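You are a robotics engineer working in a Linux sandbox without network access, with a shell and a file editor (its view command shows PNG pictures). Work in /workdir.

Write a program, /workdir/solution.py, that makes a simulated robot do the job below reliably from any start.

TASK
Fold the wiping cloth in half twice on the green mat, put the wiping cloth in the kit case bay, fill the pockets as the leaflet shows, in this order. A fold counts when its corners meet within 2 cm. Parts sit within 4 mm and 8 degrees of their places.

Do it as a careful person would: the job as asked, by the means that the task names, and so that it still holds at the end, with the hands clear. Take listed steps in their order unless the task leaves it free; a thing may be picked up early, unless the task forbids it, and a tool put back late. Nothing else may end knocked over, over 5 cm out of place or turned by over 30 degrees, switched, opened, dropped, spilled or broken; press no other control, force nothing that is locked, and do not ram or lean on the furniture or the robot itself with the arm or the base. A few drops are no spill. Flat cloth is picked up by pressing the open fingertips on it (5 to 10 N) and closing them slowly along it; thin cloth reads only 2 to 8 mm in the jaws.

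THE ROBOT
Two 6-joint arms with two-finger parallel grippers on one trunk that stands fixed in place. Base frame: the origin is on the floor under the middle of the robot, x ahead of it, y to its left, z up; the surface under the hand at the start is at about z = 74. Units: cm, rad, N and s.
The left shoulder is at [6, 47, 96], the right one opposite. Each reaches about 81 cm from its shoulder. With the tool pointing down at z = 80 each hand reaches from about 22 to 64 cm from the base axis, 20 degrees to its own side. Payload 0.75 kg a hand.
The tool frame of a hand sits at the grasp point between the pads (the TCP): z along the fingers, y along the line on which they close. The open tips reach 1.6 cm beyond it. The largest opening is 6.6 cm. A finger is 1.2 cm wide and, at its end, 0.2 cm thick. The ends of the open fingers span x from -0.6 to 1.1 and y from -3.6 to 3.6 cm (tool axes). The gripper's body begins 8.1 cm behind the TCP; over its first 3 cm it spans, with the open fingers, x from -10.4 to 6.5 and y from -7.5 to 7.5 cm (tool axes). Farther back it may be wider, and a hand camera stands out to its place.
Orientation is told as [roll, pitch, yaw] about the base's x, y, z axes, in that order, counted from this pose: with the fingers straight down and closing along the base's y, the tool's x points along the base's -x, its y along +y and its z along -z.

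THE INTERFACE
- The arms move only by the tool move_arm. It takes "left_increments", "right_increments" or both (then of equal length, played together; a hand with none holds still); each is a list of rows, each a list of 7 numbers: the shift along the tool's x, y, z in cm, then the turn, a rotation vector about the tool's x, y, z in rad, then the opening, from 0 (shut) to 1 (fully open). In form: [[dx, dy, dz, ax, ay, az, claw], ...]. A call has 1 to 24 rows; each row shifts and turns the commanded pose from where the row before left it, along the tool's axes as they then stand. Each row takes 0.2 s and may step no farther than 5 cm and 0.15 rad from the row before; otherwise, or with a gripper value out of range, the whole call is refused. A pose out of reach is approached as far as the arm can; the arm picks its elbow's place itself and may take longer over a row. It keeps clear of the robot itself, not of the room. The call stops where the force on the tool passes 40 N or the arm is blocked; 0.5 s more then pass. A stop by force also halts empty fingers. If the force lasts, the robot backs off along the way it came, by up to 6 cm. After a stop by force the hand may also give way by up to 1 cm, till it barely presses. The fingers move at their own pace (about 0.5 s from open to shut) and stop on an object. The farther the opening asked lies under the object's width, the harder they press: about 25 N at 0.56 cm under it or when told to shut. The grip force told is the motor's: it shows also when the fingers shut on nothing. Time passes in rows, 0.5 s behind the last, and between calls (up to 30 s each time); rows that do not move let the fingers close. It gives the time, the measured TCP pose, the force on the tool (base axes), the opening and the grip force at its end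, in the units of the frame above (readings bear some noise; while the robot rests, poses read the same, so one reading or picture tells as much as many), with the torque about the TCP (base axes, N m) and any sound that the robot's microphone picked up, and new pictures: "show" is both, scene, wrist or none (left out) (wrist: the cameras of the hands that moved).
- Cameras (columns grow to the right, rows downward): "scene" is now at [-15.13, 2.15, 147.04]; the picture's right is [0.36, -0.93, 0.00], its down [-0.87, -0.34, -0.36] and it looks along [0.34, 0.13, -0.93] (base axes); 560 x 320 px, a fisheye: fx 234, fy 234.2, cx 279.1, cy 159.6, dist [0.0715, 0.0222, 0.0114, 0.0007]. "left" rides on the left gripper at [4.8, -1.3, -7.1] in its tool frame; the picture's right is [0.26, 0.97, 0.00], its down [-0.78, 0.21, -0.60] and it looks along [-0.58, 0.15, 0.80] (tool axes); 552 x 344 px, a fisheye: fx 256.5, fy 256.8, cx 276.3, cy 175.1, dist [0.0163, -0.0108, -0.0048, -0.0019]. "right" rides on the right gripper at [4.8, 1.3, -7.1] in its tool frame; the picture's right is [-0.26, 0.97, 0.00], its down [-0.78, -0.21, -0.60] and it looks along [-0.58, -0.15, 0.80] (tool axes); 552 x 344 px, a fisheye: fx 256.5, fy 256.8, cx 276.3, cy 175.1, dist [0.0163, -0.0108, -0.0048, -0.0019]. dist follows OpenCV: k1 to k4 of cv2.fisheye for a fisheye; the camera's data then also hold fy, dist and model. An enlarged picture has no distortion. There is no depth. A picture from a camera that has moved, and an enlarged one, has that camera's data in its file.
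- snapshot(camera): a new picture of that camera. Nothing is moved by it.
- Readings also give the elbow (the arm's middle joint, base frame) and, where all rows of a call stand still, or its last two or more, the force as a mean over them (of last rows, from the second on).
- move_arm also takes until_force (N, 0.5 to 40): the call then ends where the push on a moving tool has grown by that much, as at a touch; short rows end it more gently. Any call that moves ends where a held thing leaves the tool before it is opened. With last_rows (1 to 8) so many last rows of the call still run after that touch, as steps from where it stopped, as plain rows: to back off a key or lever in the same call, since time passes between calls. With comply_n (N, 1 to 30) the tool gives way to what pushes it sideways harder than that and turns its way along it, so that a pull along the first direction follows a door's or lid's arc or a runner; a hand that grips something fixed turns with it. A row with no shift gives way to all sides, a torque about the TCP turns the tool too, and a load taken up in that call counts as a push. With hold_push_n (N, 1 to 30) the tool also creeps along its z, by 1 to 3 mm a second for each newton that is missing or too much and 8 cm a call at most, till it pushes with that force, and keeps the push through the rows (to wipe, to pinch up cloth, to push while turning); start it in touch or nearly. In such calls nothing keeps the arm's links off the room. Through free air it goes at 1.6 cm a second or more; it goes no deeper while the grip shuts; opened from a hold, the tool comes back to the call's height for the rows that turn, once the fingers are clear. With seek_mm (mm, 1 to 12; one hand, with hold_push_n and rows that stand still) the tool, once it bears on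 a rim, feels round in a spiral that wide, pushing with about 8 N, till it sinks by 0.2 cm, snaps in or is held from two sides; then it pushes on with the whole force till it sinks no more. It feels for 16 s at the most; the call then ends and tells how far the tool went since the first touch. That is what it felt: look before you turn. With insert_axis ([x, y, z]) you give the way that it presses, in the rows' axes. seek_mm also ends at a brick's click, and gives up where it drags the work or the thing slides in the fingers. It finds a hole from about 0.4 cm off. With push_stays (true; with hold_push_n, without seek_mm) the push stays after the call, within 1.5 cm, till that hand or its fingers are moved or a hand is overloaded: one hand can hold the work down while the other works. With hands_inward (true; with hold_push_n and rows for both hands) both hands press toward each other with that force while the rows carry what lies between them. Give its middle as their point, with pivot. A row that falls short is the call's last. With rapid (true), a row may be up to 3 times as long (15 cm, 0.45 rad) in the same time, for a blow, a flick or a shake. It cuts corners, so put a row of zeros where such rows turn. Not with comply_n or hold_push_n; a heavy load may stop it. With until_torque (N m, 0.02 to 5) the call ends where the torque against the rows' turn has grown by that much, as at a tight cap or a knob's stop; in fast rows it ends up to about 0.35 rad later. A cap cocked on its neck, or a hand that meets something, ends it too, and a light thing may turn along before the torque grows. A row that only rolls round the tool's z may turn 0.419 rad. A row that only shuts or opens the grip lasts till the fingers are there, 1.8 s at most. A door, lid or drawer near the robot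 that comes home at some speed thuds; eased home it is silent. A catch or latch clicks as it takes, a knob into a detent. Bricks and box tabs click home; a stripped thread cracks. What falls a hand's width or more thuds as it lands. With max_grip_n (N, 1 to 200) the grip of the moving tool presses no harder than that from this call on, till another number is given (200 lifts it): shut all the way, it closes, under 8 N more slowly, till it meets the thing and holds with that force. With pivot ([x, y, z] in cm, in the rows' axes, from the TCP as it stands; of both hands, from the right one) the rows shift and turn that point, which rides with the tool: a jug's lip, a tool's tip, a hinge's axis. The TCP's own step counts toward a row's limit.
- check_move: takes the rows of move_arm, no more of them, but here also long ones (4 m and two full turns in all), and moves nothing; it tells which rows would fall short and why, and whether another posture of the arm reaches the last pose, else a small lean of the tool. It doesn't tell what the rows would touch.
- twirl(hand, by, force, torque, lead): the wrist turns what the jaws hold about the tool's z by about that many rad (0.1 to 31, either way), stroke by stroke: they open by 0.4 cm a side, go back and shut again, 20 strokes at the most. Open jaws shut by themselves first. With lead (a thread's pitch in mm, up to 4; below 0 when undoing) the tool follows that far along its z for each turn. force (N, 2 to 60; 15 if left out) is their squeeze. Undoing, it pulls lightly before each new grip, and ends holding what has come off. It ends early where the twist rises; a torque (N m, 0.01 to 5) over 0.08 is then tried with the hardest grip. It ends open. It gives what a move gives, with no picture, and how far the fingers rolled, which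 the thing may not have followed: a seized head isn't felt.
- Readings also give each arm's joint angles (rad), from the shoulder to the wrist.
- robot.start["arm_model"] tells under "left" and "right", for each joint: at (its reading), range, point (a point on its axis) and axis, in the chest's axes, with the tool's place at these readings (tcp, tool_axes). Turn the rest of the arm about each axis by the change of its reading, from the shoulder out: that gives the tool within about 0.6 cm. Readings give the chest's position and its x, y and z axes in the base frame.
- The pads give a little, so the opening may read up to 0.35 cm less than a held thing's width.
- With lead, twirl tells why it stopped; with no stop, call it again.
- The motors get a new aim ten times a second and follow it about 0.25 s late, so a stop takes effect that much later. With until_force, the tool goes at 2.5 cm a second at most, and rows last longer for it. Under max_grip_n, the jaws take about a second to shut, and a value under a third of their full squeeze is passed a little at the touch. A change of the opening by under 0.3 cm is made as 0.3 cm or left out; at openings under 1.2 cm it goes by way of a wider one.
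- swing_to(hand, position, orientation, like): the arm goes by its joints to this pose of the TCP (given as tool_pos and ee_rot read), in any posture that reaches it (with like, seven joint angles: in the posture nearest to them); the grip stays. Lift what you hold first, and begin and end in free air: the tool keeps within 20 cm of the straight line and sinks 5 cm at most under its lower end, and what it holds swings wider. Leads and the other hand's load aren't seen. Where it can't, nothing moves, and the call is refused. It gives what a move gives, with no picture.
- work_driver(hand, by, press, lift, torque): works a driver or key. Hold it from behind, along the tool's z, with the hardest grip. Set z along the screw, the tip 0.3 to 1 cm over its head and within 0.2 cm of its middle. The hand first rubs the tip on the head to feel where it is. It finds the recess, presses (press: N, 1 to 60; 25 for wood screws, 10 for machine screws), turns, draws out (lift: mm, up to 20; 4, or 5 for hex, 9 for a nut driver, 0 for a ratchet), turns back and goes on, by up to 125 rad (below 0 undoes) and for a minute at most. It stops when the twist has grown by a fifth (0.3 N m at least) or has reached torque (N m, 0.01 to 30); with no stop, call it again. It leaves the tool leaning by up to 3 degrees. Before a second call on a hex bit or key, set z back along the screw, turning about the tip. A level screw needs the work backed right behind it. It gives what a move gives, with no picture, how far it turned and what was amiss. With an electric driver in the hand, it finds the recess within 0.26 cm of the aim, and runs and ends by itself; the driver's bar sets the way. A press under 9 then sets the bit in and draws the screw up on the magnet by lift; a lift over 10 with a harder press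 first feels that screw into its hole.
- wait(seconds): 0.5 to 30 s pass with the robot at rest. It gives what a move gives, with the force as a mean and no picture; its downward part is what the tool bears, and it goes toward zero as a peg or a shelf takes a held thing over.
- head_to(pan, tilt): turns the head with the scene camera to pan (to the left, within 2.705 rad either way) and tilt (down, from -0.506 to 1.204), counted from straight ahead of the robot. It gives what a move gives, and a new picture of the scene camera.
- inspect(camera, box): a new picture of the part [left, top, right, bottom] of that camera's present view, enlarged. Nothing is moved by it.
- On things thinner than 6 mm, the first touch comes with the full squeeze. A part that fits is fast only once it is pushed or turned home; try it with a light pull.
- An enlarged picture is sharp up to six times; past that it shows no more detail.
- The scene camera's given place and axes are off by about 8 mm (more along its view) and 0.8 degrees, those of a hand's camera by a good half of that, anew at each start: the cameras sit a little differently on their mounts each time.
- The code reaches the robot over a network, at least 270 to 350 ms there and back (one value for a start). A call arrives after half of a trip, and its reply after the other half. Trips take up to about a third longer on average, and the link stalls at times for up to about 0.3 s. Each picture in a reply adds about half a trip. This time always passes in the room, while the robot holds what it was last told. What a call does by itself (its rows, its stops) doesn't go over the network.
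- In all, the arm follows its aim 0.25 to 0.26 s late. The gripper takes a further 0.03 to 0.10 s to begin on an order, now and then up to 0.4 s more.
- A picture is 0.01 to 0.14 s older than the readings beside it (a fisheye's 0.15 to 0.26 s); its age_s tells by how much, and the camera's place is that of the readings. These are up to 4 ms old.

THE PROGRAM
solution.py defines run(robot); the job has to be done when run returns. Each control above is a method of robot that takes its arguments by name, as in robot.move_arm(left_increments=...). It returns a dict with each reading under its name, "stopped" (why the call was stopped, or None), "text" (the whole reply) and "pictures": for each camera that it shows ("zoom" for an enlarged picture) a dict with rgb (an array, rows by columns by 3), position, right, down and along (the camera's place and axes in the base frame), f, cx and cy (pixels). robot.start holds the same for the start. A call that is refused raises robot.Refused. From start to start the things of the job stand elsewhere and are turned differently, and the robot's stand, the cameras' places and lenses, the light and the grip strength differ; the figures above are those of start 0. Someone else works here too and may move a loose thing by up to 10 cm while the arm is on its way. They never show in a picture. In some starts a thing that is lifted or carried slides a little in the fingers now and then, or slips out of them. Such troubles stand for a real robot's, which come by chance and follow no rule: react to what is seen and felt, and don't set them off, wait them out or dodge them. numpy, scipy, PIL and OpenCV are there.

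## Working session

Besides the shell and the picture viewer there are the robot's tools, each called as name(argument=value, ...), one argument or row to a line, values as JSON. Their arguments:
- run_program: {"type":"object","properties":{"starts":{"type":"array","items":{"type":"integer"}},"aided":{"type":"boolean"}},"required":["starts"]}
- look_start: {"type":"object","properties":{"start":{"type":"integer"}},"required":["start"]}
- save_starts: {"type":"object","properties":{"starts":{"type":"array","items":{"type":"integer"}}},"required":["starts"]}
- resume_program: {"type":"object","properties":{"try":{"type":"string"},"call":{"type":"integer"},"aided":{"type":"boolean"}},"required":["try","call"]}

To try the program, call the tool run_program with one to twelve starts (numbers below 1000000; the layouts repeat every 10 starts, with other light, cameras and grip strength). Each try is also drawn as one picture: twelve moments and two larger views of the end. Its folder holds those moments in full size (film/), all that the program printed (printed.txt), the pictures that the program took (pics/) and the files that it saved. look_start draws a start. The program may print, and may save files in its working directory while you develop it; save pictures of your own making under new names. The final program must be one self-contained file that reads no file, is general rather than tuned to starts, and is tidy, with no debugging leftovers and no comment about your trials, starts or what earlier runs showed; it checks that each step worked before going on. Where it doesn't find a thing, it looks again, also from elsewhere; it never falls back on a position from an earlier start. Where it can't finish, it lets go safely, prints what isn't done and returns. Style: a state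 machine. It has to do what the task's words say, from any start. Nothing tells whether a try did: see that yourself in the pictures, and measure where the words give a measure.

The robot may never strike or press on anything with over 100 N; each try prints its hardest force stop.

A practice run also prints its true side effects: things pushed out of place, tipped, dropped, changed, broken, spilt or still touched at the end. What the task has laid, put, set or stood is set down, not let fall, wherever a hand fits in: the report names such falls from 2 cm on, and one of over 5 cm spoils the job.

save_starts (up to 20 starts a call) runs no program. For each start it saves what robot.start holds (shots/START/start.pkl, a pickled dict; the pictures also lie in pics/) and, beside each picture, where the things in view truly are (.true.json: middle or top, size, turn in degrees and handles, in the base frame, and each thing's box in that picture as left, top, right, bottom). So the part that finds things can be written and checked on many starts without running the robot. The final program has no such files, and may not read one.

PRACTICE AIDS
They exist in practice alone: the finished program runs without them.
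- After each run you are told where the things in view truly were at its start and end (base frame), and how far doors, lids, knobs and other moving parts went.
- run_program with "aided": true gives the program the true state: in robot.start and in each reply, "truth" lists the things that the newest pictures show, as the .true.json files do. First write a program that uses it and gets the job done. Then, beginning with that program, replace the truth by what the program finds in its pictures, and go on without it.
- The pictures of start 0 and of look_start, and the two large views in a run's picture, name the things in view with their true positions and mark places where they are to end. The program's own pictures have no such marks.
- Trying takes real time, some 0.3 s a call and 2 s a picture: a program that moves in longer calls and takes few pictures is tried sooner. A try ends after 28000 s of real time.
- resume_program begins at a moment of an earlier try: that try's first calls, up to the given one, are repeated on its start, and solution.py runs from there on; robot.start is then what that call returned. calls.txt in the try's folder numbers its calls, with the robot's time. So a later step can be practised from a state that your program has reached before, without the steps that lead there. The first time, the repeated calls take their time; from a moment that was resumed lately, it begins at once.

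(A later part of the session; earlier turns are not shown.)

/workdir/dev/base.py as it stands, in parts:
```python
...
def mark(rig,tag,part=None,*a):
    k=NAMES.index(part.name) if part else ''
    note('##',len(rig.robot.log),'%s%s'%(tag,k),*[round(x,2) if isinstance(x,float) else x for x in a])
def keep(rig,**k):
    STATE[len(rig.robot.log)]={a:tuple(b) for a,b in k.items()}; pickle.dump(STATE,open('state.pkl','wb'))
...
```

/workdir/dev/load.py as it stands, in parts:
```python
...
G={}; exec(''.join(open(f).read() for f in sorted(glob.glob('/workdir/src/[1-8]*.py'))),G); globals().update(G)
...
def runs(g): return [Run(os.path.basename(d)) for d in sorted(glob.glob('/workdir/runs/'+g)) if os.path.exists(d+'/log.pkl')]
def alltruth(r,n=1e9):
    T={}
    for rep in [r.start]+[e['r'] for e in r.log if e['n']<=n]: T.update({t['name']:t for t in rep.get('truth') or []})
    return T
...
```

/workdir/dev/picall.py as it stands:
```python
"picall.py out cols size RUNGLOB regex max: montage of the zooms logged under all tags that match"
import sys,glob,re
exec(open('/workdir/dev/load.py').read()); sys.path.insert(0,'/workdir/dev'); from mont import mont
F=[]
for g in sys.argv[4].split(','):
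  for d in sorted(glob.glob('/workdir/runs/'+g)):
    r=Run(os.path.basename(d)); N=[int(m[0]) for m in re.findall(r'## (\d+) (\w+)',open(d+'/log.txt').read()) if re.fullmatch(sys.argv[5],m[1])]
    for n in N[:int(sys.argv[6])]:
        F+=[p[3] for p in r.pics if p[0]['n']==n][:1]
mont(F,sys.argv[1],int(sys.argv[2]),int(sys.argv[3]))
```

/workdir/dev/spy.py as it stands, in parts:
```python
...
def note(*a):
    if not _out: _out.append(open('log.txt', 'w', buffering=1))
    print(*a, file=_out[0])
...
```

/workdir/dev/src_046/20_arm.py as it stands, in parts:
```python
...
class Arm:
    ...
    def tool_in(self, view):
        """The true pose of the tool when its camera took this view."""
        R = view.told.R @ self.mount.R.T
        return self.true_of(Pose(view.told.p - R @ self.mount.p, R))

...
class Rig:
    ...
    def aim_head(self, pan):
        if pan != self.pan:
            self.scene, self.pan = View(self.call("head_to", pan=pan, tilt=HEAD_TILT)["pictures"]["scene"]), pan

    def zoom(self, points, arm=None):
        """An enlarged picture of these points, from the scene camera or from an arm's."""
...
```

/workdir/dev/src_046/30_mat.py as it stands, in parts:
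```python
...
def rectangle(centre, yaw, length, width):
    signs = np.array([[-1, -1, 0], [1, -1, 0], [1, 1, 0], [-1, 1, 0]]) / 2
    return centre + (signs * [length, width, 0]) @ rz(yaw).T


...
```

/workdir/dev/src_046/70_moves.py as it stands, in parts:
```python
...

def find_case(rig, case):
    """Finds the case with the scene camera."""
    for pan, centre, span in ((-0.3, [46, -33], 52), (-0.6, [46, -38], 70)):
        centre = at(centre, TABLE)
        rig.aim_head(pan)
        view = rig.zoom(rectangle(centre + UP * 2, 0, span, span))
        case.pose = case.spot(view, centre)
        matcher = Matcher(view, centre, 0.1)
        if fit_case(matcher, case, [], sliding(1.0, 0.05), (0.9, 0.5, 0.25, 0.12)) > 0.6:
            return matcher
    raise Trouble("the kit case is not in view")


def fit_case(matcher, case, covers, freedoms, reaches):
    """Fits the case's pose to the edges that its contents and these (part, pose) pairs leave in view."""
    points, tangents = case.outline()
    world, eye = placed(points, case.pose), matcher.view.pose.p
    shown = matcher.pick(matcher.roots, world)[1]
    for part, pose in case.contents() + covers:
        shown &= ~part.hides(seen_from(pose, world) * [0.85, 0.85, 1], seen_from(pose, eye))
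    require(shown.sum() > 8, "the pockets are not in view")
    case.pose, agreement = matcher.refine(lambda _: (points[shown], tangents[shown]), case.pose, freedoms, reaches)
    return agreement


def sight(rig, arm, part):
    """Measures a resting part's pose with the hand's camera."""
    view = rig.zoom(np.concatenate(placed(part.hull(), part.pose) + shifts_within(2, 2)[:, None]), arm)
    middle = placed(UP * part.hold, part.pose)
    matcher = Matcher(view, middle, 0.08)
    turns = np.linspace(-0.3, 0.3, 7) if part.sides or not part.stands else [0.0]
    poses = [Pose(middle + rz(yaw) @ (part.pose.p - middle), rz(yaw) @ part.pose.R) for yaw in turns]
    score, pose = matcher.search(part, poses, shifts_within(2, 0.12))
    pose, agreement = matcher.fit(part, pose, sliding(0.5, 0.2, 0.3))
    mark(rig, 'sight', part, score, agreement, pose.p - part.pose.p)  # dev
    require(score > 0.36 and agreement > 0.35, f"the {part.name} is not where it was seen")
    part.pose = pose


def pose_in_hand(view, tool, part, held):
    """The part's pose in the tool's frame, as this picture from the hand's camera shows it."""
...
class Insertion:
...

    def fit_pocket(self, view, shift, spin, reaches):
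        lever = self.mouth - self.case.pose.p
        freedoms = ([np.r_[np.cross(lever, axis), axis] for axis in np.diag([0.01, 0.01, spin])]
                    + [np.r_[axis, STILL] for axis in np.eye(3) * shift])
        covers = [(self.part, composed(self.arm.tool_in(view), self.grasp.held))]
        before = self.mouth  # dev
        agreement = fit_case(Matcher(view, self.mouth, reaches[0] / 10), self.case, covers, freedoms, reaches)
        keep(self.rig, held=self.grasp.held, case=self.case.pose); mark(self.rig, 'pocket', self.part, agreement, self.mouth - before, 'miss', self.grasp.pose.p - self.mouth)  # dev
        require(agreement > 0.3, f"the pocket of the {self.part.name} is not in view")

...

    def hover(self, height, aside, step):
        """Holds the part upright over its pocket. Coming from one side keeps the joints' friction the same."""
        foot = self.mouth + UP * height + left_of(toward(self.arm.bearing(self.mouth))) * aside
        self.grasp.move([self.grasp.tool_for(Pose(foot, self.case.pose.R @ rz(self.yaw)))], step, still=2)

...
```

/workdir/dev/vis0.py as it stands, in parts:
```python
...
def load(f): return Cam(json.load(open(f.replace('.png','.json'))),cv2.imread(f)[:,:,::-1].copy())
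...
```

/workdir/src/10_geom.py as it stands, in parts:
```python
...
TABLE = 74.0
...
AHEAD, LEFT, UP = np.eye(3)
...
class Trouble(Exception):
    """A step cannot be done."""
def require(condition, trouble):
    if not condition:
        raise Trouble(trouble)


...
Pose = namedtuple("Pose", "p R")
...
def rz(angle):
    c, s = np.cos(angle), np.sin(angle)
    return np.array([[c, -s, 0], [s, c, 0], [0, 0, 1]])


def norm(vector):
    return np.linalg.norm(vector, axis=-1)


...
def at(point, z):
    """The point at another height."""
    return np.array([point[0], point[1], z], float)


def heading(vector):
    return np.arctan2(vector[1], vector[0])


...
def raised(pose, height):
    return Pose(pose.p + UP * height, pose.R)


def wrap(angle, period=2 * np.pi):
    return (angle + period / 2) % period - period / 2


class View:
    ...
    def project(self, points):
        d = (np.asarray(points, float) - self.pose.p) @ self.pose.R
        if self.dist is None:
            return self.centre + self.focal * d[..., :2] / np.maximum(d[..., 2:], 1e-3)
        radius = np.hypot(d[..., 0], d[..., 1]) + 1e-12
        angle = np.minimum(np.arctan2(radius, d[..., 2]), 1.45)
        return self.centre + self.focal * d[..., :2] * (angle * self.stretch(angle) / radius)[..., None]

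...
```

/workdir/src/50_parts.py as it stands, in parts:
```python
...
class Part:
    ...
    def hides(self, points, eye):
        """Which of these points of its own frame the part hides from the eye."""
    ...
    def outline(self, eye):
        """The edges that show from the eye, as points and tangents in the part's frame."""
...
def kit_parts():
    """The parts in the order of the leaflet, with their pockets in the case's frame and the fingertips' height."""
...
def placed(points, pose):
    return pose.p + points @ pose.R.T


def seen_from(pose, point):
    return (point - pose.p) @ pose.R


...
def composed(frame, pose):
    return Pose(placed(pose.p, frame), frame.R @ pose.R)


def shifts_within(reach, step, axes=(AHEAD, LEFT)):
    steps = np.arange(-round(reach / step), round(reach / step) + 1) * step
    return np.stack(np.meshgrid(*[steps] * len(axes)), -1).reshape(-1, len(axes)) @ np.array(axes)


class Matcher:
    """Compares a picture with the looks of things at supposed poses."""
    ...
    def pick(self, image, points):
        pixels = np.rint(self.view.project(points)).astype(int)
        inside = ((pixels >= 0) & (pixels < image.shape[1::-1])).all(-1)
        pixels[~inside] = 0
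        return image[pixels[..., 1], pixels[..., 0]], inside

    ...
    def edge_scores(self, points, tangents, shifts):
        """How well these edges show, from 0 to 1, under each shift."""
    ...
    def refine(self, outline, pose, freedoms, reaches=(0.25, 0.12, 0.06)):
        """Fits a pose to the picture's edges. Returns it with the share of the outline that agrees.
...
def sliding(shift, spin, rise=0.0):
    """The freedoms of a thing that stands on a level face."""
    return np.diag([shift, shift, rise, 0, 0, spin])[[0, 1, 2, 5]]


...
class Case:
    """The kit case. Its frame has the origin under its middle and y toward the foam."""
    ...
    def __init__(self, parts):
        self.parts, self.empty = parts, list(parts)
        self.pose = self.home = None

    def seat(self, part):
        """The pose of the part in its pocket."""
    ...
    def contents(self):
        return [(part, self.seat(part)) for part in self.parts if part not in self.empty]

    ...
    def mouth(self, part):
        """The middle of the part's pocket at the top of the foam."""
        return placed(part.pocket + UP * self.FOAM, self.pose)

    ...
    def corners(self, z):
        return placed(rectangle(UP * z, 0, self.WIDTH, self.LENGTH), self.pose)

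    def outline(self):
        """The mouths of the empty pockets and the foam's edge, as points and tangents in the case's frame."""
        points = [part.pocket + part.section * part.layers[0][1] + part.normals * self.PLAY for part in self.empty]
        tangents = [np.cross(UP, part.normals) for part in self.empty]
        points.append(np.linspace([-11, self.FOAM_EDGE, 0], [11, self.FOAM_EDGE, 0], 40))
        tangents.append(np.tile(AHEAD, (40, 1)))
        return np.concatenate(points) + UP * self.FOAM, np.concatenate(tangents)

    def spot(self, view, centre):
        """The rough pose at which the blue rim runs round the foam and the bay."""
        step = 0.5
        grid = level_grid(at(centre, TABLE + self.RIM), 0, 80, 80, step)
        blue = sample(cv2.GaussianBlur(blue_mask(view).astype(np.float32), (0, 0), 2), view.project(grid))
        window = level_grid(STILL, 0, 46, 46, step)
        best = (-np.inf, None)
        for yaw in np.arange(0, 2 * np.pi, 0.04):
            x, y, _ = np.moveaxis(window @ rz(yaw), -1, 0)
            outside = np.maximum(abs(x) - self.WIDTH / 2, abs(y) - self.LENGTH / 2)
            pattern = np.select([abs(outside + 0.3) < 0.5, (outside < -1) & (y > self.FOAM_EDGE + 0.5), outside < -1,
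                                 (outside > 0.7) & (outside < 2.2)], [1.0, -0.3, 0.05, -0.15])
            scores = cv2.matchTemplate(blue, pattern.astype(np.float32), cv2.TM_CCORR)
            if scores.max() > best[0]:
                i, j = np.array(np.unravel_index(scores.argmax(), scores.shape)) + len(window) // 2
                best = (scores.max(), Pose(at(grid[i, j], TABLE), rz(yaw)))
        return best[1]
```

View /workdir/view/a.png

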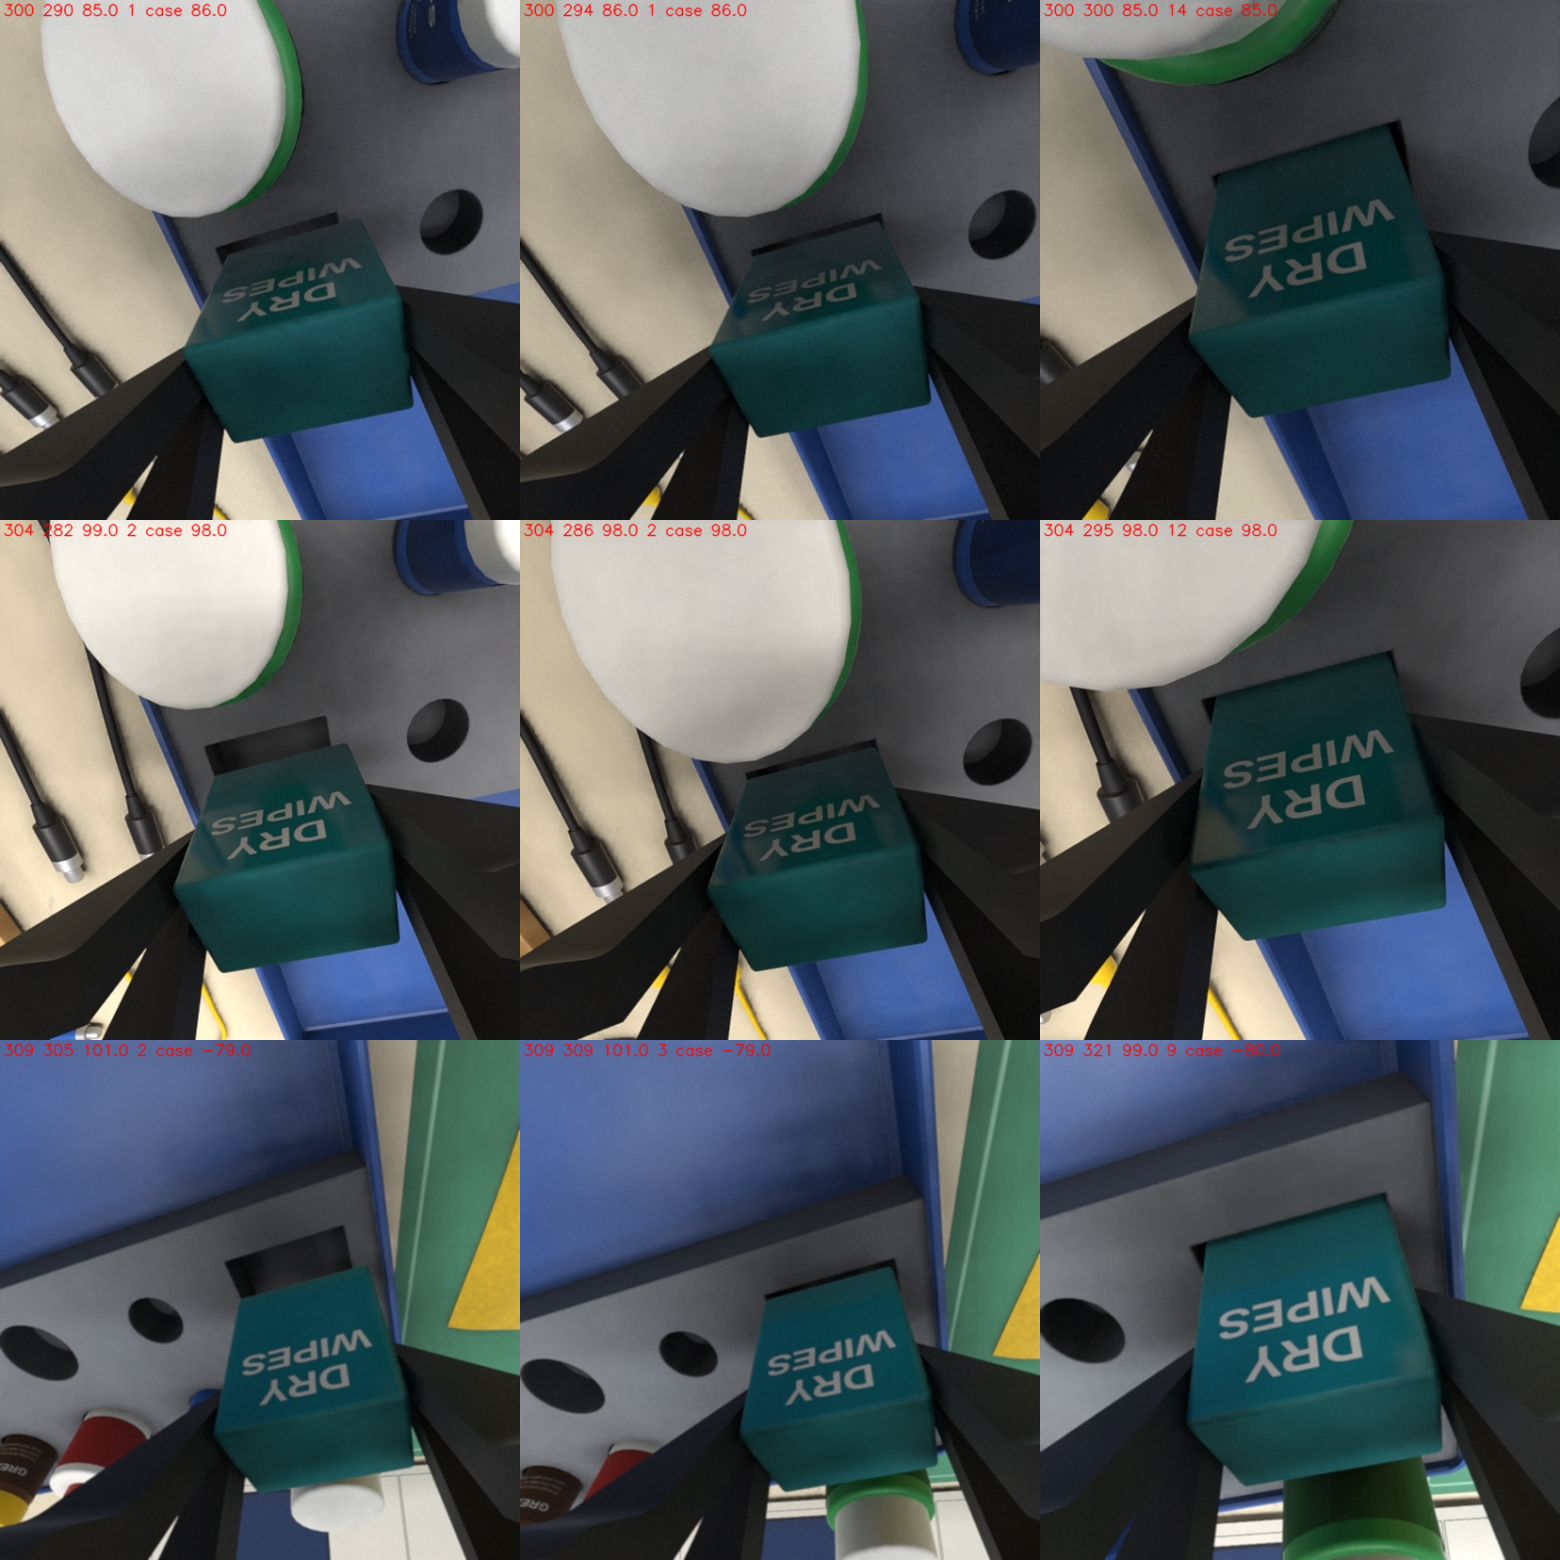

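```bash
cd /workdir; awk '/## [0-9]+ pocket7/{c++} c>=1{print} /   in /&&c>=1{d++; if(d==2)exit}' runs/048_start305/log.txt | grep -v "held7" | cut -c1-130; echo; grep -n -A12 "DROP" runs/048_start338/log.txt | cut -c1-140 | head -40; grep -c noplan runs/048_*/log.txt | tr '\n' ' '
```

```text
## 445 pocket7 0.91 [-0.06 -0.81 -0.77] miss [-0.01  1.25  4.98]
   held [1.13 1.14] [-0.13 -0.19  4.75] [ 0.02 -0.01 -0.01] [ 0.21  0.08 -0.32]
## 448 pocket7 0.87 [-0.01 -0.01 -0.05] miss [0.2  0.45 2.71]
   centre 0.9 [ 0.12  0.01 -0.  ] 0.91
   centre 0.6 [ 0.09  0.01 -0.  ] 0.78
   held [1.11 1.12] [-0.13 -0.19  4.75] [0. 0. 0.] [-0.09  0.03  0.24]
## 452 pocket7 0.86 [ 0.03 -0.05 -0.05] miss [0.02 0.06 0.83]
   centre 0.45 [ 0.12  0.04 -0.  ] 0.78
   centre 0.35 [ 0.05  0.1  -0.  ] 0.65
   centre 0.25 [ 0.19  0.11 -0.  ] 0.54
   centre 0.15 [ 0.29  0.17 -0.  ] 0.32
   centre -0.8 [ 0.28 -0.37 -0.  ] -1.37
   push 5 {} [ 0.12 -0.41 -0.  ] -1.44 [5.3 0.8 4.8]
   held [1.12 1.23] [-1.45 -0.26  4.17] [-1.32 -0.08 -0.58] [  1.6  -20.58  -2.45]
   in [ 0.47 -1.67 -0.  ] -0.83
   held [1.28 1.31] [-1.54 -0.27  4.15] [-0.09 -0.01 -0.02] [-0.55 -1.1   2.07]
## 462 pocket7 0.82 [-0.02  0.38  0.03] miss [ 0.26 -0.03  3.08]
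   centre 0.9 [ 0.46 -0.04 -0.  ] 1.06
   centre 0.6 [ 0.35  0.11 -0.  ] 0.91
   held [1.32 1.23] [-1.43 -0.24  4.13] [ 0.11  0.04 -0.03] [-1.33  0.43  2.14]
## 466 pocket7 0.82 [-0.    0.03  0.  ] miss [0.31 0.18 0.97]
   centre 0.45 [ 0.31  0.33 -0.  ] 0.82
   centre 0.35 [ 0.21  0.52 -0.  ] 0.69
   centre 0.25 [ 0.18  0.27 -0.  ] 0.56
   centre 0.15 [ 0.24 -0.11 -0.  ] 0.45
   centre -0.8 [ 0.38 -0.41 -0.  ] -0.57
   push 6 {'seek_mm': 4} [-0.75 -0.76 -0.  ] -0.61 [-6.  -1.5 10.8]
   push 5 {} [-0.74 -0.73 -0.  ] -0.6 [-4.2 -1.   6.5]
   held [1.43 1.43] [-0.41 -0.16  2.95] [ 1.02  0.08 -1.18] [-0.96  0.17 -0.33]
   in [-0.87 -0.2  -0.  ] 0.87

43:DROP (1, 'left', 10) [36.38  4.09 78.15]
44-TROUBLE stage_part the swab tube slipped from the fingers
45-STATE choose_part 98 swab tube
46-   found swab tube lying 0.53 [ 74.18 -21.66  75.2 ]
47-   noplan swab tube [ 74.18 -21.66  75.2 ]
48-STATE stage_part 103 solvent bottle
49-## 105 sight2 0.72 0.6 [-0.03 -0.15  0.2 ]
50-## 107 sight2 0.75 0.65 [-0.07  0.03  0.05]
51-   gap 3.25 3.4 [0.67 0.15 0.51]
52-## 115 held2
53-   held [1.13 1.14] [ 2.44 -0.01  3.8 ] [-0.07 -0.01 -0.14] [ 0.49 -0.36  1.05]
54-## 117 held2
55-   held [1.06 1.06] [ 2.47 -0.02  3.8 ] [ 0.03 -0.01 -0.  ] [-1.03  0.22 -1.33]
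--
130:DROP (4, 'left', 9) [35.82  9.37 78.11]
131-TROUBLE stage_part the wipes box slipped from the fingers
132-STATE choose_part 241 wipes box
133-   found wipes box standing 0.61 [36.08  9.24 74.  ]
134-   found swab tube lying 0.52 [ 74.18 -21.66  75.2 ]
135-   noplan swab tube [ 74.18 -21.66  75.2 ]
136-STATE seat_part 247 wipes box
137-## 250 sight4 0.67 0.79 [-0.1   0.03 -0.02]
138-## 252 sight4 0.67 0.7 [ 0.03 -0.01  0.03]
139-   gap 4.22 4.4 [-0.2   0.06  0.02]
140-## 258 held4
141-   held [0.96 1.02] [ 1.4  -0.08  5.05] [-0.21 -0.08  0.09] [-1.07  1.54 -0.29]
142-## 260 pocket4 0.95 [ 0.04 -0.22 -0.28] miss [-0.02  0.71  4.86]
runs/048_start300/log.txt:25 runs/048_start301/log.txt:18 runs/048_start302/log.txt:0 runs/048_start303/log.txt:5 runs/048_start304/log.txt:27 runs/048_start305/log.txt:5 runs/048_start307/log.txt:0 runs/048_start309/log.txt:5 runs/048_start336/log.txt:5 runs/048_start338/log.txt:12 runs/048_start341/log.txt:7 runs/048_start343/log.txt:4 
```

```bash
cd /workdir; for s in 336 343; do echo == $s; grep -E "DROP|TROUBLE|noplan|found|STATE s|down" runs/048_start$s/log.txt | grep -v "pocket of" | cut -c1-110 | uniq | head -52; done
```

```text
== 336
STATE stage_part 28 air duster can
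DROP (0, 'left', 9) [33.09 10.55 85.17]
TROUBLE stage_part the air duster can slipped from the fingers
   found air duster can standing 0.61 [33.18 10.72 74.  ]
STATE seat_part 46 air duster can
STATE stage_part 80 swab tube
   down [-0.07 -0.15  0.02] [-0.22  0.04 -0.2 ]
STATE seat_part 101 swab tube
STATE stage_part 136 solvent bottle
   down [-0.03 -0.12  0.15] [-0.51 -0.26 -0.16]
STATE seat_part 158 solvent bottle
STATE stage_part 193 grease stick
   down [-0.05  0.12  0.06] [ 0.28  0.05 -0.02]
STATE seat_part 214 grease stick
STATE stage_part 250 wipes box
   down [ 0.05 -0.04  0.04] [-0.26  0.02  0.01]
STATE seat_part 271 wipes box
STATE stage_part 307 ferrule cleaner
   down [-0.08  0.05  0.05] [ 0.4  -0.08  0.08]
STATE seat_part 327 ferrule cleaner
DROP (5, 'right', 2) [36.55 -5.67 82.47]
TROUBLE seat_part the ferrule cleaner slipped from the fingers
   found ferrule cleaner lying 0.43 [35.64 -4.63 75.  ]
STATE stage_part 348 ferrule cleaner
   down [ 0.21 -0.05  0.13] [-0.22 -0.31  0.01]
STATE stage_part 377 eye loupe
   down [-0.1  -0.02  0.16] [-0.    0.1  -0.09]
STATE seat_part 399 eye loupe
   found dust cap pot standing 0.69 [28.   32.77 74.  ]
STATE stage_part 441 dust cap pot
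   down [ 0.01 -0.13  0.13] [-0.26 -0.34  0.05]
STATE seat_part 463 dust cap pot
   down [  1.14 -13.61   8.83] [ 2.41 -0.51  0.01]
TROUBLE recover the dust cap pot does not come down on the mat
   down [ -0.11 -12.32   7.51] [ 2.55 -0.03 -0.28]
TROUBLE recover the dust cap pot does not come down on the mat
   down [ -1.04 -11.56   6.88] [ 1.81  0.29 -0.11]
TROUBLE recover the dust cap pot does not come down on the mat
   found dust cap pot standing 0.55 [ 50.46 -13.69  74.  ]
STATE seat_part 530 dust cap pot
TROUBLE seat_part the dust cap pot is not where it was seen
   found dust cap pot standing 0.65 [ 40.99 -14.83  74.  ]
STATE seat_part 543 dust cap pot
   down [ 0.14 -0.17  1.99] [ 1.02 -0.89 -0.08]
TROUBLE recover the dust cap pot does not come down on the mat
   down [-0.4  -0.64  0.18] [-0.18 -0.02 -0.31]
   found dust cap pot standing 0.66 [44.43 -0.73 74.  ]
STATE seat_part 582 dust cap pot
   down [-0.01  0.15  0.25] [ 0.26 -0.16  0.02]
   found dust cap pot standing 0.65 [45.16  0.39 74.  ]
STATE seat_part 613 dust cap pot
   down [0.03 0.21 0.28] [ 0.51 -0.32  0.16]
== 343
STATE stage_part 28 air duster can
   down [-0.05 -0.71  0.32] [-0.96 -0.25 -0.02]
STATE seat_part 48 air duster can
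STATE stage_part 85 swab tube
   down [-0.05 -0.14  0.24] [-0.17 -0.07 -0.02]
STATE seat_part 106 swab tube
STATE stage_part 138 solvent bottle
   down [ 0.02 -0.15  0.24] [-0.22  0.04 -0.13]
STATE seat_part 159 solvent bottle
STATE stage_part 195 grease stick
DROP (3, 'left', 7) [42.5  12.31 76.01]
   down [-0.08 -0.04  0.27] [0.03 0.01 0.2 ]
STATE seat_part 219 grease stick
   down [-0.03  0.09  0.23] [ 0.26 -0.18  0.36]
STATE stage_part 259 wipes box
   down [-0.1   0.06  0.13] [0.29 0.2  0.15]
STATE seat_part 280 wipes box
STATE stage_part 322 ferrule cleaner
   down [ 0.25 -0.4   0.3 ] [-1.02 -0.68 -0.18]
STATE seat_part 344 ferrule cleaner
STATE stage_part 385 eye loupe
   down [ 0.04 -0.35  0.32] [-0.35 -0.19 -0.17]
STATE seat_part 406 eye loupe
   found dust cap pot standing 0.65 [68.22 42.64 74.  ]
STATE stage_part 445 dust cap pot
   down [-0.07  0.08  0.35] [ 0.38  0.08 -0.01]
STATE seat_part 465 dust cap pot
DROP (7, 'right', 1) [44.98 -4.38 83.58]
TROUBLE seat_part the dust cap pot slipped from the fingers
   found dust cap pot standing 0.61 [44.98 -4.34 74.  ]
STATE seat_part 487 dust cap pot
   found grease stick lying 0.45 [39.21 -1.05 75.35]
STATE stage_part 539 grease stick
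TROUBLE stage_part the grease stick is not where it was seen
   found grease stick standing 0.43 [25.16 22.54 74.  ]
STATE stage_part 557 grease stick
TROUBLE stage_part the grease stick is not where it was seen
   found grease stick lying 0.45 [43.59 -0.33 75.35]
STATE stage_part 583 grease stick
TROUBLE stage_part the grease stick is not where it was seen
   found grease stick standing 0.44 [25.09 22.59 74.  ]
STATE stage_part 620 grease stick
TROUBLE stage_part the grease stick is not where it was seen
   found grease stick standing 0.43 [25.16 22.55 74.  ]
STATE stage_part 636 grease stick
TROUBLE stage_part the grease stick is not where it was seen
   found grease stick standing 0.43 [25.12 22.58 74.  ]
STATE stage_part 652 grease stick
TROUBLE stage_part the grease stick is not where it was seen
   found grease stick lying 0.45 [43.6  -0.11 75.35]
STATE stage_part 678 grease stick
TROUBLE stage_part the grease stick is not where it was seen
```

```bash
cd /workdir; grep -E "pocket[23]|done[23]|drift|held3" -A0 runs/048_start343/log.txt | cut -c1-150; grep -E "FINAL" runs/048_*/log.txt; grep -h -E "drift" runs/048_start30[1239]/log.txt | cut -c1-80 | head -12;  grep -n -B3 -A3 "not where" runs/048_start303/log.txt | cut -c1-120
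```

```text
   drift [-0.07 -1.35  0.  ] [0.23 1.1  0.04]
--
## 173 pocket2 0.77 [-0.25 -0.33 -0.15] miss [ 0.26  1.49 12.45]
--
## 176 pocket2 0.55 [ 0.08 -0.05  0.2 ] miss [0.04 0.54 1.99]
--
## 180 pocket2 0.54 [ 0.02 -0.01  0.02] miss [-0.35 -0.02  0.32]
--
## 193 done2 [59.0, -39.7, 79.4] 0 [75.2, 83.6] case [46.7, -36.5, 76.0] -90.0
--
## 208 held3
--
## 210 held3
--
## 231 held3
--
## 234 pocket3 0.66 [-0.24 -0.32 -0.12] miss [ 0.12  1.43 12.74]
## 237 held3
--
## 237 pocket3 0.35 [ 0.1  -0.05  0.08] miss [0.01 0.68 2.21]
--
## 241 held3
--
## 241 pocket3 0.29 [ 0.03  0.03 -0.  ] miss [-0.06 -0.04  0.72]
--
## 244 held3
--
   drift [ 1.65 -0.44  0.  ] [-0.96  0.14  0.  ]
--
   drift [ 0.54 -1.14  0.  ] [-0.42  0.62  0.  ]
runs/048_start302/log.txt:FINAL [0.47 0.52 0.61 0.47 0.45 0.54 0.57 0.49]
runs/048_start307/log.txt:FINAL [0.39 0.47 0.43 0.4  0.41 0.52 0.43 0.48]
   drift [ 0.11 -1.4   0.  ] [ 0.14  0.97 -0.02]
   drift [-0.49 -1.43  0.  ] [-0.07  0.77  0.  ]
   drift [ 0.93 -0.93  0.  ] [-0.48  0.18  0.01]
   drift [ 0.94 -0.61  0.  ] [-0.55  0.18 -0.02]
   drift [ 1.09 -0.15  0.  ] [-0.64 -0.02  0.04]
   drift [ 0.79 -2.22  0.  ] [-0.79  1.46 -0.  ]
   drift [-0.46 -1.72  0.  ] [0.14 0.94 0.02]
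   drift [-1.41 -0.22  0.  ] [ 1.19  0.13 -0.01]
   drift [-2.05 -1.63  0.  ] [1.21 0.74 0.01]
   drift [0.68 1.18 0.  ] [-0.5  -0.85 -0.02]
   drift [-0.22 -1.36  0.  ] [-0.09  0.39  0.  ]
   drift [ 1.02 -1.26  0.  ] [-0.88  0.33 -0.  ]
309-STATE stage_part 479 eye loupe
310-## 481 sight6 0.83 0.81 [ 0.25  0.76 -0.19]
311-## 483 sight6 0.2 0.05 [ 0.33 -1.96  0.  ]
312:TROUBLE stage_part the eye loupe is not where it was seen
313-STATE choose_part 488 eye loupe
314-STATE stage_part 494 eye loupe
315-## 496 sight6 0.84 0.85 [ 0.4   0.83 -0.24]
```

```bash
cd /workdir; cp -r src dev/src_048; python3 - <<'E'
import re
p='src/50_parts.py'; s=open(p).read()
a=s.index('    def outline(self):\n        """The mouths'); b=s.index('    def spot(self, view, centre):')
s=s[:a]+'''    def outline(self, eye, with_contents):
        """The edges that show from the eye, as points and tangents in the case's frame.

        These are the mouths of the empty pockets, the foam's edge where its foot cannot be mistaken for it, and
        the seated parts if they are asked for."""
        edges = [(part.pocket + UP * self.FOAM + part.section * part.layers[0][1] + part.normals * self.PLAY,
                  np.cross(UP, part.normals)) for part in self.empty]
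        if not -0.04 < (self.FOAM_EDGE - eye[1]) / eye[2] < 0.3:
            edges.append((np.linspace(-AHEAD, AHEAD, 40) * 11 + [0, self.FOAM_EDGE, self.FOAM], np.tile(AHEAD, (40, 1))))
        for part, pose in self.contents() if with_contents else ():
            foot = seen_from(self.pose, pose.p)
            points, tangents = part.outline(eye - foot)
            edges.append(((points + foot)[points[:, 2] > self.DEPTH], tangents[points[:, 2] > self.DEPTH]))
        return map(np.concatenate, zip(*edges))

'''+s[b:]
open(p,'w').write(s)
p='src/70_moves.py'; s=open(p).read()
a=s.index('def find_case(rig, case):'); b=s.index('def sight(rig, arm, part):')
s=s[:a]+'''def find_case(rig, case):
    """Finds the case with the scene camera."""
    for pan, centre, span in ((-0.3, [46, -33], 52), (-0.6, [46, -38], 70)):
        centre = at(centre, TABLE)
        rig.aim_head(pan)
        view = rig.zoom(rectangle(centre + UP * 2, 0, span, span))
        case.pose = raised(case.spot(view, centre), case.rise)
        agreement = fit_case(view, case, [], True)
        note('   case', round(agreement, 2), case.pose.p, round(np.degrees(heading(case.pose.R[:, 0])), 1))  # dev
        if agreement > 0.45:
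            return
    raise Trouble("the kit case is not in view")


def fit_case(view, case, held, wide, rise=0.0):
    """Fits the case's pose to what its contents and these held (part, pose) pairs leave in view.

    A wide view is searched first. Returns the share of the edges that agree."""
    pose, eye = case.pose, view.pose.p
    foam = placed(np.mean([part.pocket for part in case.parts], 0) + UP * case.FOAM, pose)
    points, tangents = case.outline(seen_from(pose, eye), wide)
    world = placed(points, pose)
    matcher = Matcher(view, foam, 0.12 if wide else 0.04)
    shown = matcher.pick(matcher.roots, world)[1]
    for part, place in case.contents():
        shown &= ~part.hides(seen_from(place, world), seen_from(place, eye))
    for part, place in held:
        shown &= ~part.hides(seen_from(place, world) * [0.85, 0.85, 1], seen_from(place, eye))
    require(shown.sum() > 8, "the pockets are not in view")
    points, tangents = points[shown], tangents[shown]
    if wide:
        shifts = shifts_within(2.4, 0.2)
        poses = [Pose(foam + rz(yaw) @ (pose.p - foam), rz(yaw) @ pose.R) for yaw in np.linspace(-0.12, 0.12, 9)]
        scores = np.array([matcher.edge_scores(placed(points[::2], each), tangents[::2] @ each.R.T, shifts)
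                           for each in poses])
        turned, shifted = np.unravel_index(scores.argmax(), scores.shape)
        pose = Pose(poses[turned].p + shifts[shifted], poses[turned].R)
    case.pose, agreement = matcher.refine(lambda _: (points, tangents), pose, sliding(0.4, 0.01, rise),
                                          (0.4, 0.2, 0.12) if wide else (0.4, 0.2, 0.1, 0.06))
    return agreement


'''+s[b:]
s=s.replace('''    def fit_pocket(self, view, shift, spin, reaches):''','@@A').replace('    def hover(self, height, aside, step):','@@B')
a=s.index('@@A'); b=s.index('@@B')
s=s[:a]+'''    def find_pocket(self, view, wide):
        """Fits the case to the view. Its height is taken from close views only, while many pockets are empty."""
        held = [(self.part, composed(self.arm.tool_in(view), self.grasp.held))]
        before = self.mouth  # dev
        agreement = fit_case(view, self.case, held, wide, 0.2 * (not wide and len(self.case.empty) > 4))
        self.case.rise = self.case.pose.p[2] - TABLE
        keep(self.rig, held=self.grasp.held, case=self.case.pose); mark(self.rig, 'pocket', self.part, agreement, self.mouth - before, 'miss', self.grasp.pose.p - self.mouth)  # dev
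        require(agreement > 0.2, f"the pocket of the {self.part.name} is not in view")

    def look(self):
        self.find_pocket(self.grasp.look(rectangle(self.mouth, heading(self.case.pose.R[:, 0]), 13, 13)), False)

    def hover(self, height, aside, step):'''+s[b+3:]
open(p,'w').write(s)
p='src/50_parts.py'; s=open(p).read()
s=s.replace("        self.pose = self.home = None\n","        self.pose = self.home = None\n        self.rise = 0.1\n")
open(p,'w').write(s)
E
cat > dev/t_case.py <<'E'
"offline: wide fits of the case on logged pictures, from perturbed priors"
exec(open('/workdir/dev/load.py').read()); G['note']=lambda*a:0
import time
rng=np.random.default_rng(0)
def truth_pose(T): c=T['kit case']; return Pose(at(c['centre'],74.1),rz(np.radians(c['yaw'])))
for r in runs(sys.argv[1]):
    S=pickle.load(open(r.d+'state.pkl','rb')); txt=open(r.d+'log.txt').read(); done={int(k):int(n) for n,k in re.findall(r'## (\d+) done(\d)',txt)}
    out=[]; seen={}; off=None
    for n,k in re.findall(r'## (\d+) pocket(\d)',txt):
        n,k=int(n),int(k); j=[j for j,p in enumerate(r.pics) if p[0]['n']==n][0]
        if r.pics[j][1]!='right': continue
        seen[k]=seen.get(k,0)+1
        if seen[k]>2: continue
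        v=r.view(j); case=Case(kit_parts()); case.empty=[p for i,p in enumerate(case.parts) if done.get(i,1e9)>n]; part=case.parts[k]
        held=[(part,composed(r.rig.right.tool_in(v),Pose(*S[n]['held'])))]; T=truth_pose(alltruth(r,n)); case.pose=T; m0=case.mouth(part); res=[]
        for _ in range(2):
            case.pose=Pose(T.p+at(rng.uniform(-1.2,1.2,2),0),rz(rng.uniform(-.04,.04))@T.R); t=time.time(); ag=fit_case(v,case,held,True); res.append(case.mouth(part)-m0)
        out.append('%d %.2f (%.1f %.1f)%s'%(k,ag,*res[0][:2],' DIFF %.1f'%norm(res[0]-res[1]) if norm(res[0]-res[1])>.15 else ''))
    print(r.d[-4:-1],' | '.join(out),round(time.time()-t,2))
E
python3 dev/t_case.py '048_*'
```

```text
300 0 0.56 (0.1 0.4) | 1 0.61 (0.1 0.3) | 2 0.86 (0.1 0.3) | 3 0.92 (0.1 0.2) | 4 0.54 (-0.1 0.4) | 4 0.81 (0.0 0.5) | 5 0.94 (-0.0 0.4) | 5 0.81 (-0.0 0.4) | 6 0.60 (0.2 0.4) | 6 0.60 (0.2 0.4) 0.44
301 0 0.90 (0.0 0.1) | 1 0.82 (0.0 0.1) | 2 0.76 (-0.0 0.2) | 3 0.68 (0.0 0.1) | 4 0.71 (-0.2 0.3) | 5 0.72 (-0.1 0.2) | 6 0.60 (-0.2 0.2) | 6 0.64 (-0.1 0.2) | 7 0.47 (-0.2 0.2) | 7 0.46 (-0.2 0.2) 0.53
302 0 0.85 (0.1 0.1) | 1 0.60 (0.2 -0.0) | 2 0.46 (0.2 -0.2) | 3 0.59 (0.3 0.1) | 4 0.62 (0.1 0.1) | 4 0.63 (0.3 0.0) | 5 0.66 (0.2 0.1) | 6 0.61 (0.3 -0.1) | 7 0.55 (0.3 0.0) | 7 0.48 (0.4 -0.0) 0.55
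303 0 0.96 (-1.2 -0.6) | 1 0.89 (-1.2 -0.5) | 2 0.57 (-1.4 -0.5) | 3 0.60 (-1.5 -0.4) | 4 0.60 (-1.2 -0.4) | 5 0.64 (-1.3 -0.4) | 5 0.59 (-1.3 -0.5) | 6 0.60 (-1.3 -0.3) | 7 0.45 (-1.3 -0.3) | 7 0.44 (-1.3 -0.3) 0.39
304 0 0.81 (0.6 0.7) | 1 0.73 (0.5 0.6) | 2 0.75 (0.6 0.7) | 3 0.89 (0.5 0.6) | 4 0.74 (0.5 0.6) | 5 0.42 (0.6 0.5) | 5 0.38 (0.6 0.5) 0.43
305 0 0.82 (0.2 -0.1) | 1 0.81 (0.3 0.1) | 2 0.59 (0.3 0.1) | 3 0.57 (0.3 0.0) | 4 0.57 (0.2 -0.1) | 5 0.71 (0.2 -0.1) | 6 0.60 (0.2 -0.0) | 7 0.36 (0.3 0.0) | 7 0.67 (0.3 -0.0) 0.47
307 0 0.96 (0.0 -0.1) | 1 0.78 (0.1 -0.1) | 2 0.73 (0.3 -0.1) | 3 0.70 (0.3 -0.1) | 4 0.68 (0.2 -0.1) | 5 0.67 (0.1 -0.1) | 6 0.66 (0.2 -0.2) | 7 0.70 (0.4 -0.1) | 7 0.70 (0.4 -0.0) 0.56
309 0 0.90 (0.7 0.1) | 1 0.73 (0.7 0.3) | 2 0.75 (0.8 0.2) | 3 0.72 (0.8 0.3) | 4 0.65 (0.6 0.1) | 4 0.55 (0.5 0.1) | 5 0.67 (0.7 0.1) | 6 0.75 (0.6 0.2) | 7 0.67 (0.7 0.3) | 7 0.69 (0.8 0.3) 0.6
336 0 0.76 (-0.2 -0.4) | 1 0.82 (-0.2 -0.4) | 2 0.76 (-0.2 -0.4) | 3 0.58 (-0.3 -0.4) | 4 0.57 (-0.2 -0.4) | 6 0.65 (-0.3 -0.4) | 7 0.46 (-0.4 -0.3) | 7 0.63 (-0.4 -0.3) 0.51
338 0 0.68 (0.6 0.5) | 2 0.59 (0.8 0.6) | 3 0.65 (0.9 0.6) | 4 0.78 (0.6 0.5) | 5 0.76 (0.7 0.5) | 6 0.71 (0.7 0.5) | 7 0.63 (0.9 0.6) 0.42
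341 0 0.89 (0.1 0.1) | 1 0.90 (0.1 0.2) | 3 0.73 (0.1 0.2) | 4 0.66 (0.1 0.1) | 2 0.64 (0.1 0.1) | 5 0.65 (-0.0 0.3) | 6 0.49 (0.1 0.2) | 7 0.40 (0.1 0.2) | 7 0.43 (-0.0 0.2) 0.5
343 0 0.89 (-0.9 -0.5) | 1 0.79 (-1.1 -0.3) | 2 0.79 (-1.1 -0.3) | 3 0.66 (-1.3 -0.4) | 4 0.61 (-0.8 -0.5) | 5 0.70 (-1.0 -0.4) | 6 0.68 (-1.1 -0.4) | 7 0.65 (-1.1 -0.4) 0.19
```

```bash
cd /workdir; cat > dev/t_case2.py <<'E'
"offline: scene camera fits of the filled case"
exec(open('/workdir/dev/load.py').read()); G['note']=lambda*a:0
ims=[]
for r in runs(sys.argv[1]):
    txt=open(r.d+'log.txt').read(); done={int(k):int(n) for n,k in re.findall(r'## (\d+) done(\d)',txt)}; out=[]; seen=set()
    for j,(e,c,p,f) in enumerate(r.pics):
        if c!='zoom' or e['kw']['camera']!='scene': continue
        v=r.view(j); T=alltruth(r,e['n']).get('kit case'); 
        if not T: continue
        T=Pose(at(T['centre'],74.1),rz(np.radians(T['yaw']))); case=Case(kit_parts()); case.pose=T; px=v.project(case.corners(4))
        case.empty=[p for i,p in enumerate(case.parts) if done.get(i,1e9)>e['n']]
        if not ((px>-10)&(px<np.array(v.rgb.shape[1::-1])+10)).all() or len(case.empty) in seen: continue
        seen.add(len(case.empty)); case.pose=raised(case.spot(v,at([46,-33],74)),.1); p0=case.pose.p; ag=fit_case(v,case,[],True)
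        out.append('%d %.2f (%.1f %.1f %.1f)'%(len(case.empty),ag,*(case.pose.p-T.p)[:2],np.degrees(wrap(heading(case.pose.R[:,0])-heading(T.R[:,0])))))
    print(r.d[-4:-1],' | '.join(out))
E
python3 dev/t_case2.py '048_*'; python3 dev/picall.py view/a.png 3 480 048_start343 'pocket[23]' 6
```

```text
300 8 1.00 (0.2 0.3 -0.2)
301 8 0.77 (-0.1 0.2 0.2)
302 8 1.00 (-0.1 -0.1 0.6) | 0 0.69 (-0.0 -0.1 0.9)
303 8 0.90 (-1.3 -0.1 -0.9) | 3 0.80 (-1.3 0.0 -0.4) | 2 0.80 (-1.3 0.0 -0.7)
304 8 1.00 (0.2 0.6 -0.4) | 4 0.19 (14.0 1.6 -172.1)
305 8 0.79 (0.1 -0.2 -0.3) | 1 0.80 (0.2 -0.1 0.4)
307 8 1.00 (-0.2 -0.2 0.6) | 0 0.72 (-0.2 -0.1 0.3)
309 8 0.92 (0.6 -0.1 0.4)
336 8 0.84 (-0.4 -0.3 -0.6) | 3 0.74 (-0.4 -0.4 -0.4) | 2 0.73 (-0.4 -0.4 0.0)
338 8 0.88 (0.5 0.2 0.7) | 7 0.91 (0.5 0.3 0.5) | 6 0.90 (0.4 0.2 0.9) | 5 0.86 (0.5 0.2 0.3) | 4 0.88 (0.5 0.3 0.7) | 3 0.87 (0.4 0.2 0.5) | 2 0.85 (0.5 0.3 0.7) | 1 0.83 (0.5 0.2 1.0)
341 8 0.84 (-0.1 0.1 0.1) | 6 0.85 (-0.0 0.1 0.1) | 5 0.81 (-0.1 0.1 -0.2) | 4 0.82 (-0.1 0.2 0.3)
343 8 0.84 (-1.1 -0.1 -1.1) | 5 0.81 (-1.1 -0.1 -1.0) | 4 0.79 (-1.0 -0.1 -0.6) | 3 0.76 (-1.0 -0.1 -1.0) | 2 0.74 (-1.0 -0.2 -0.6) | 1 0.72 (-1.0 -0.2 -0.4)
```

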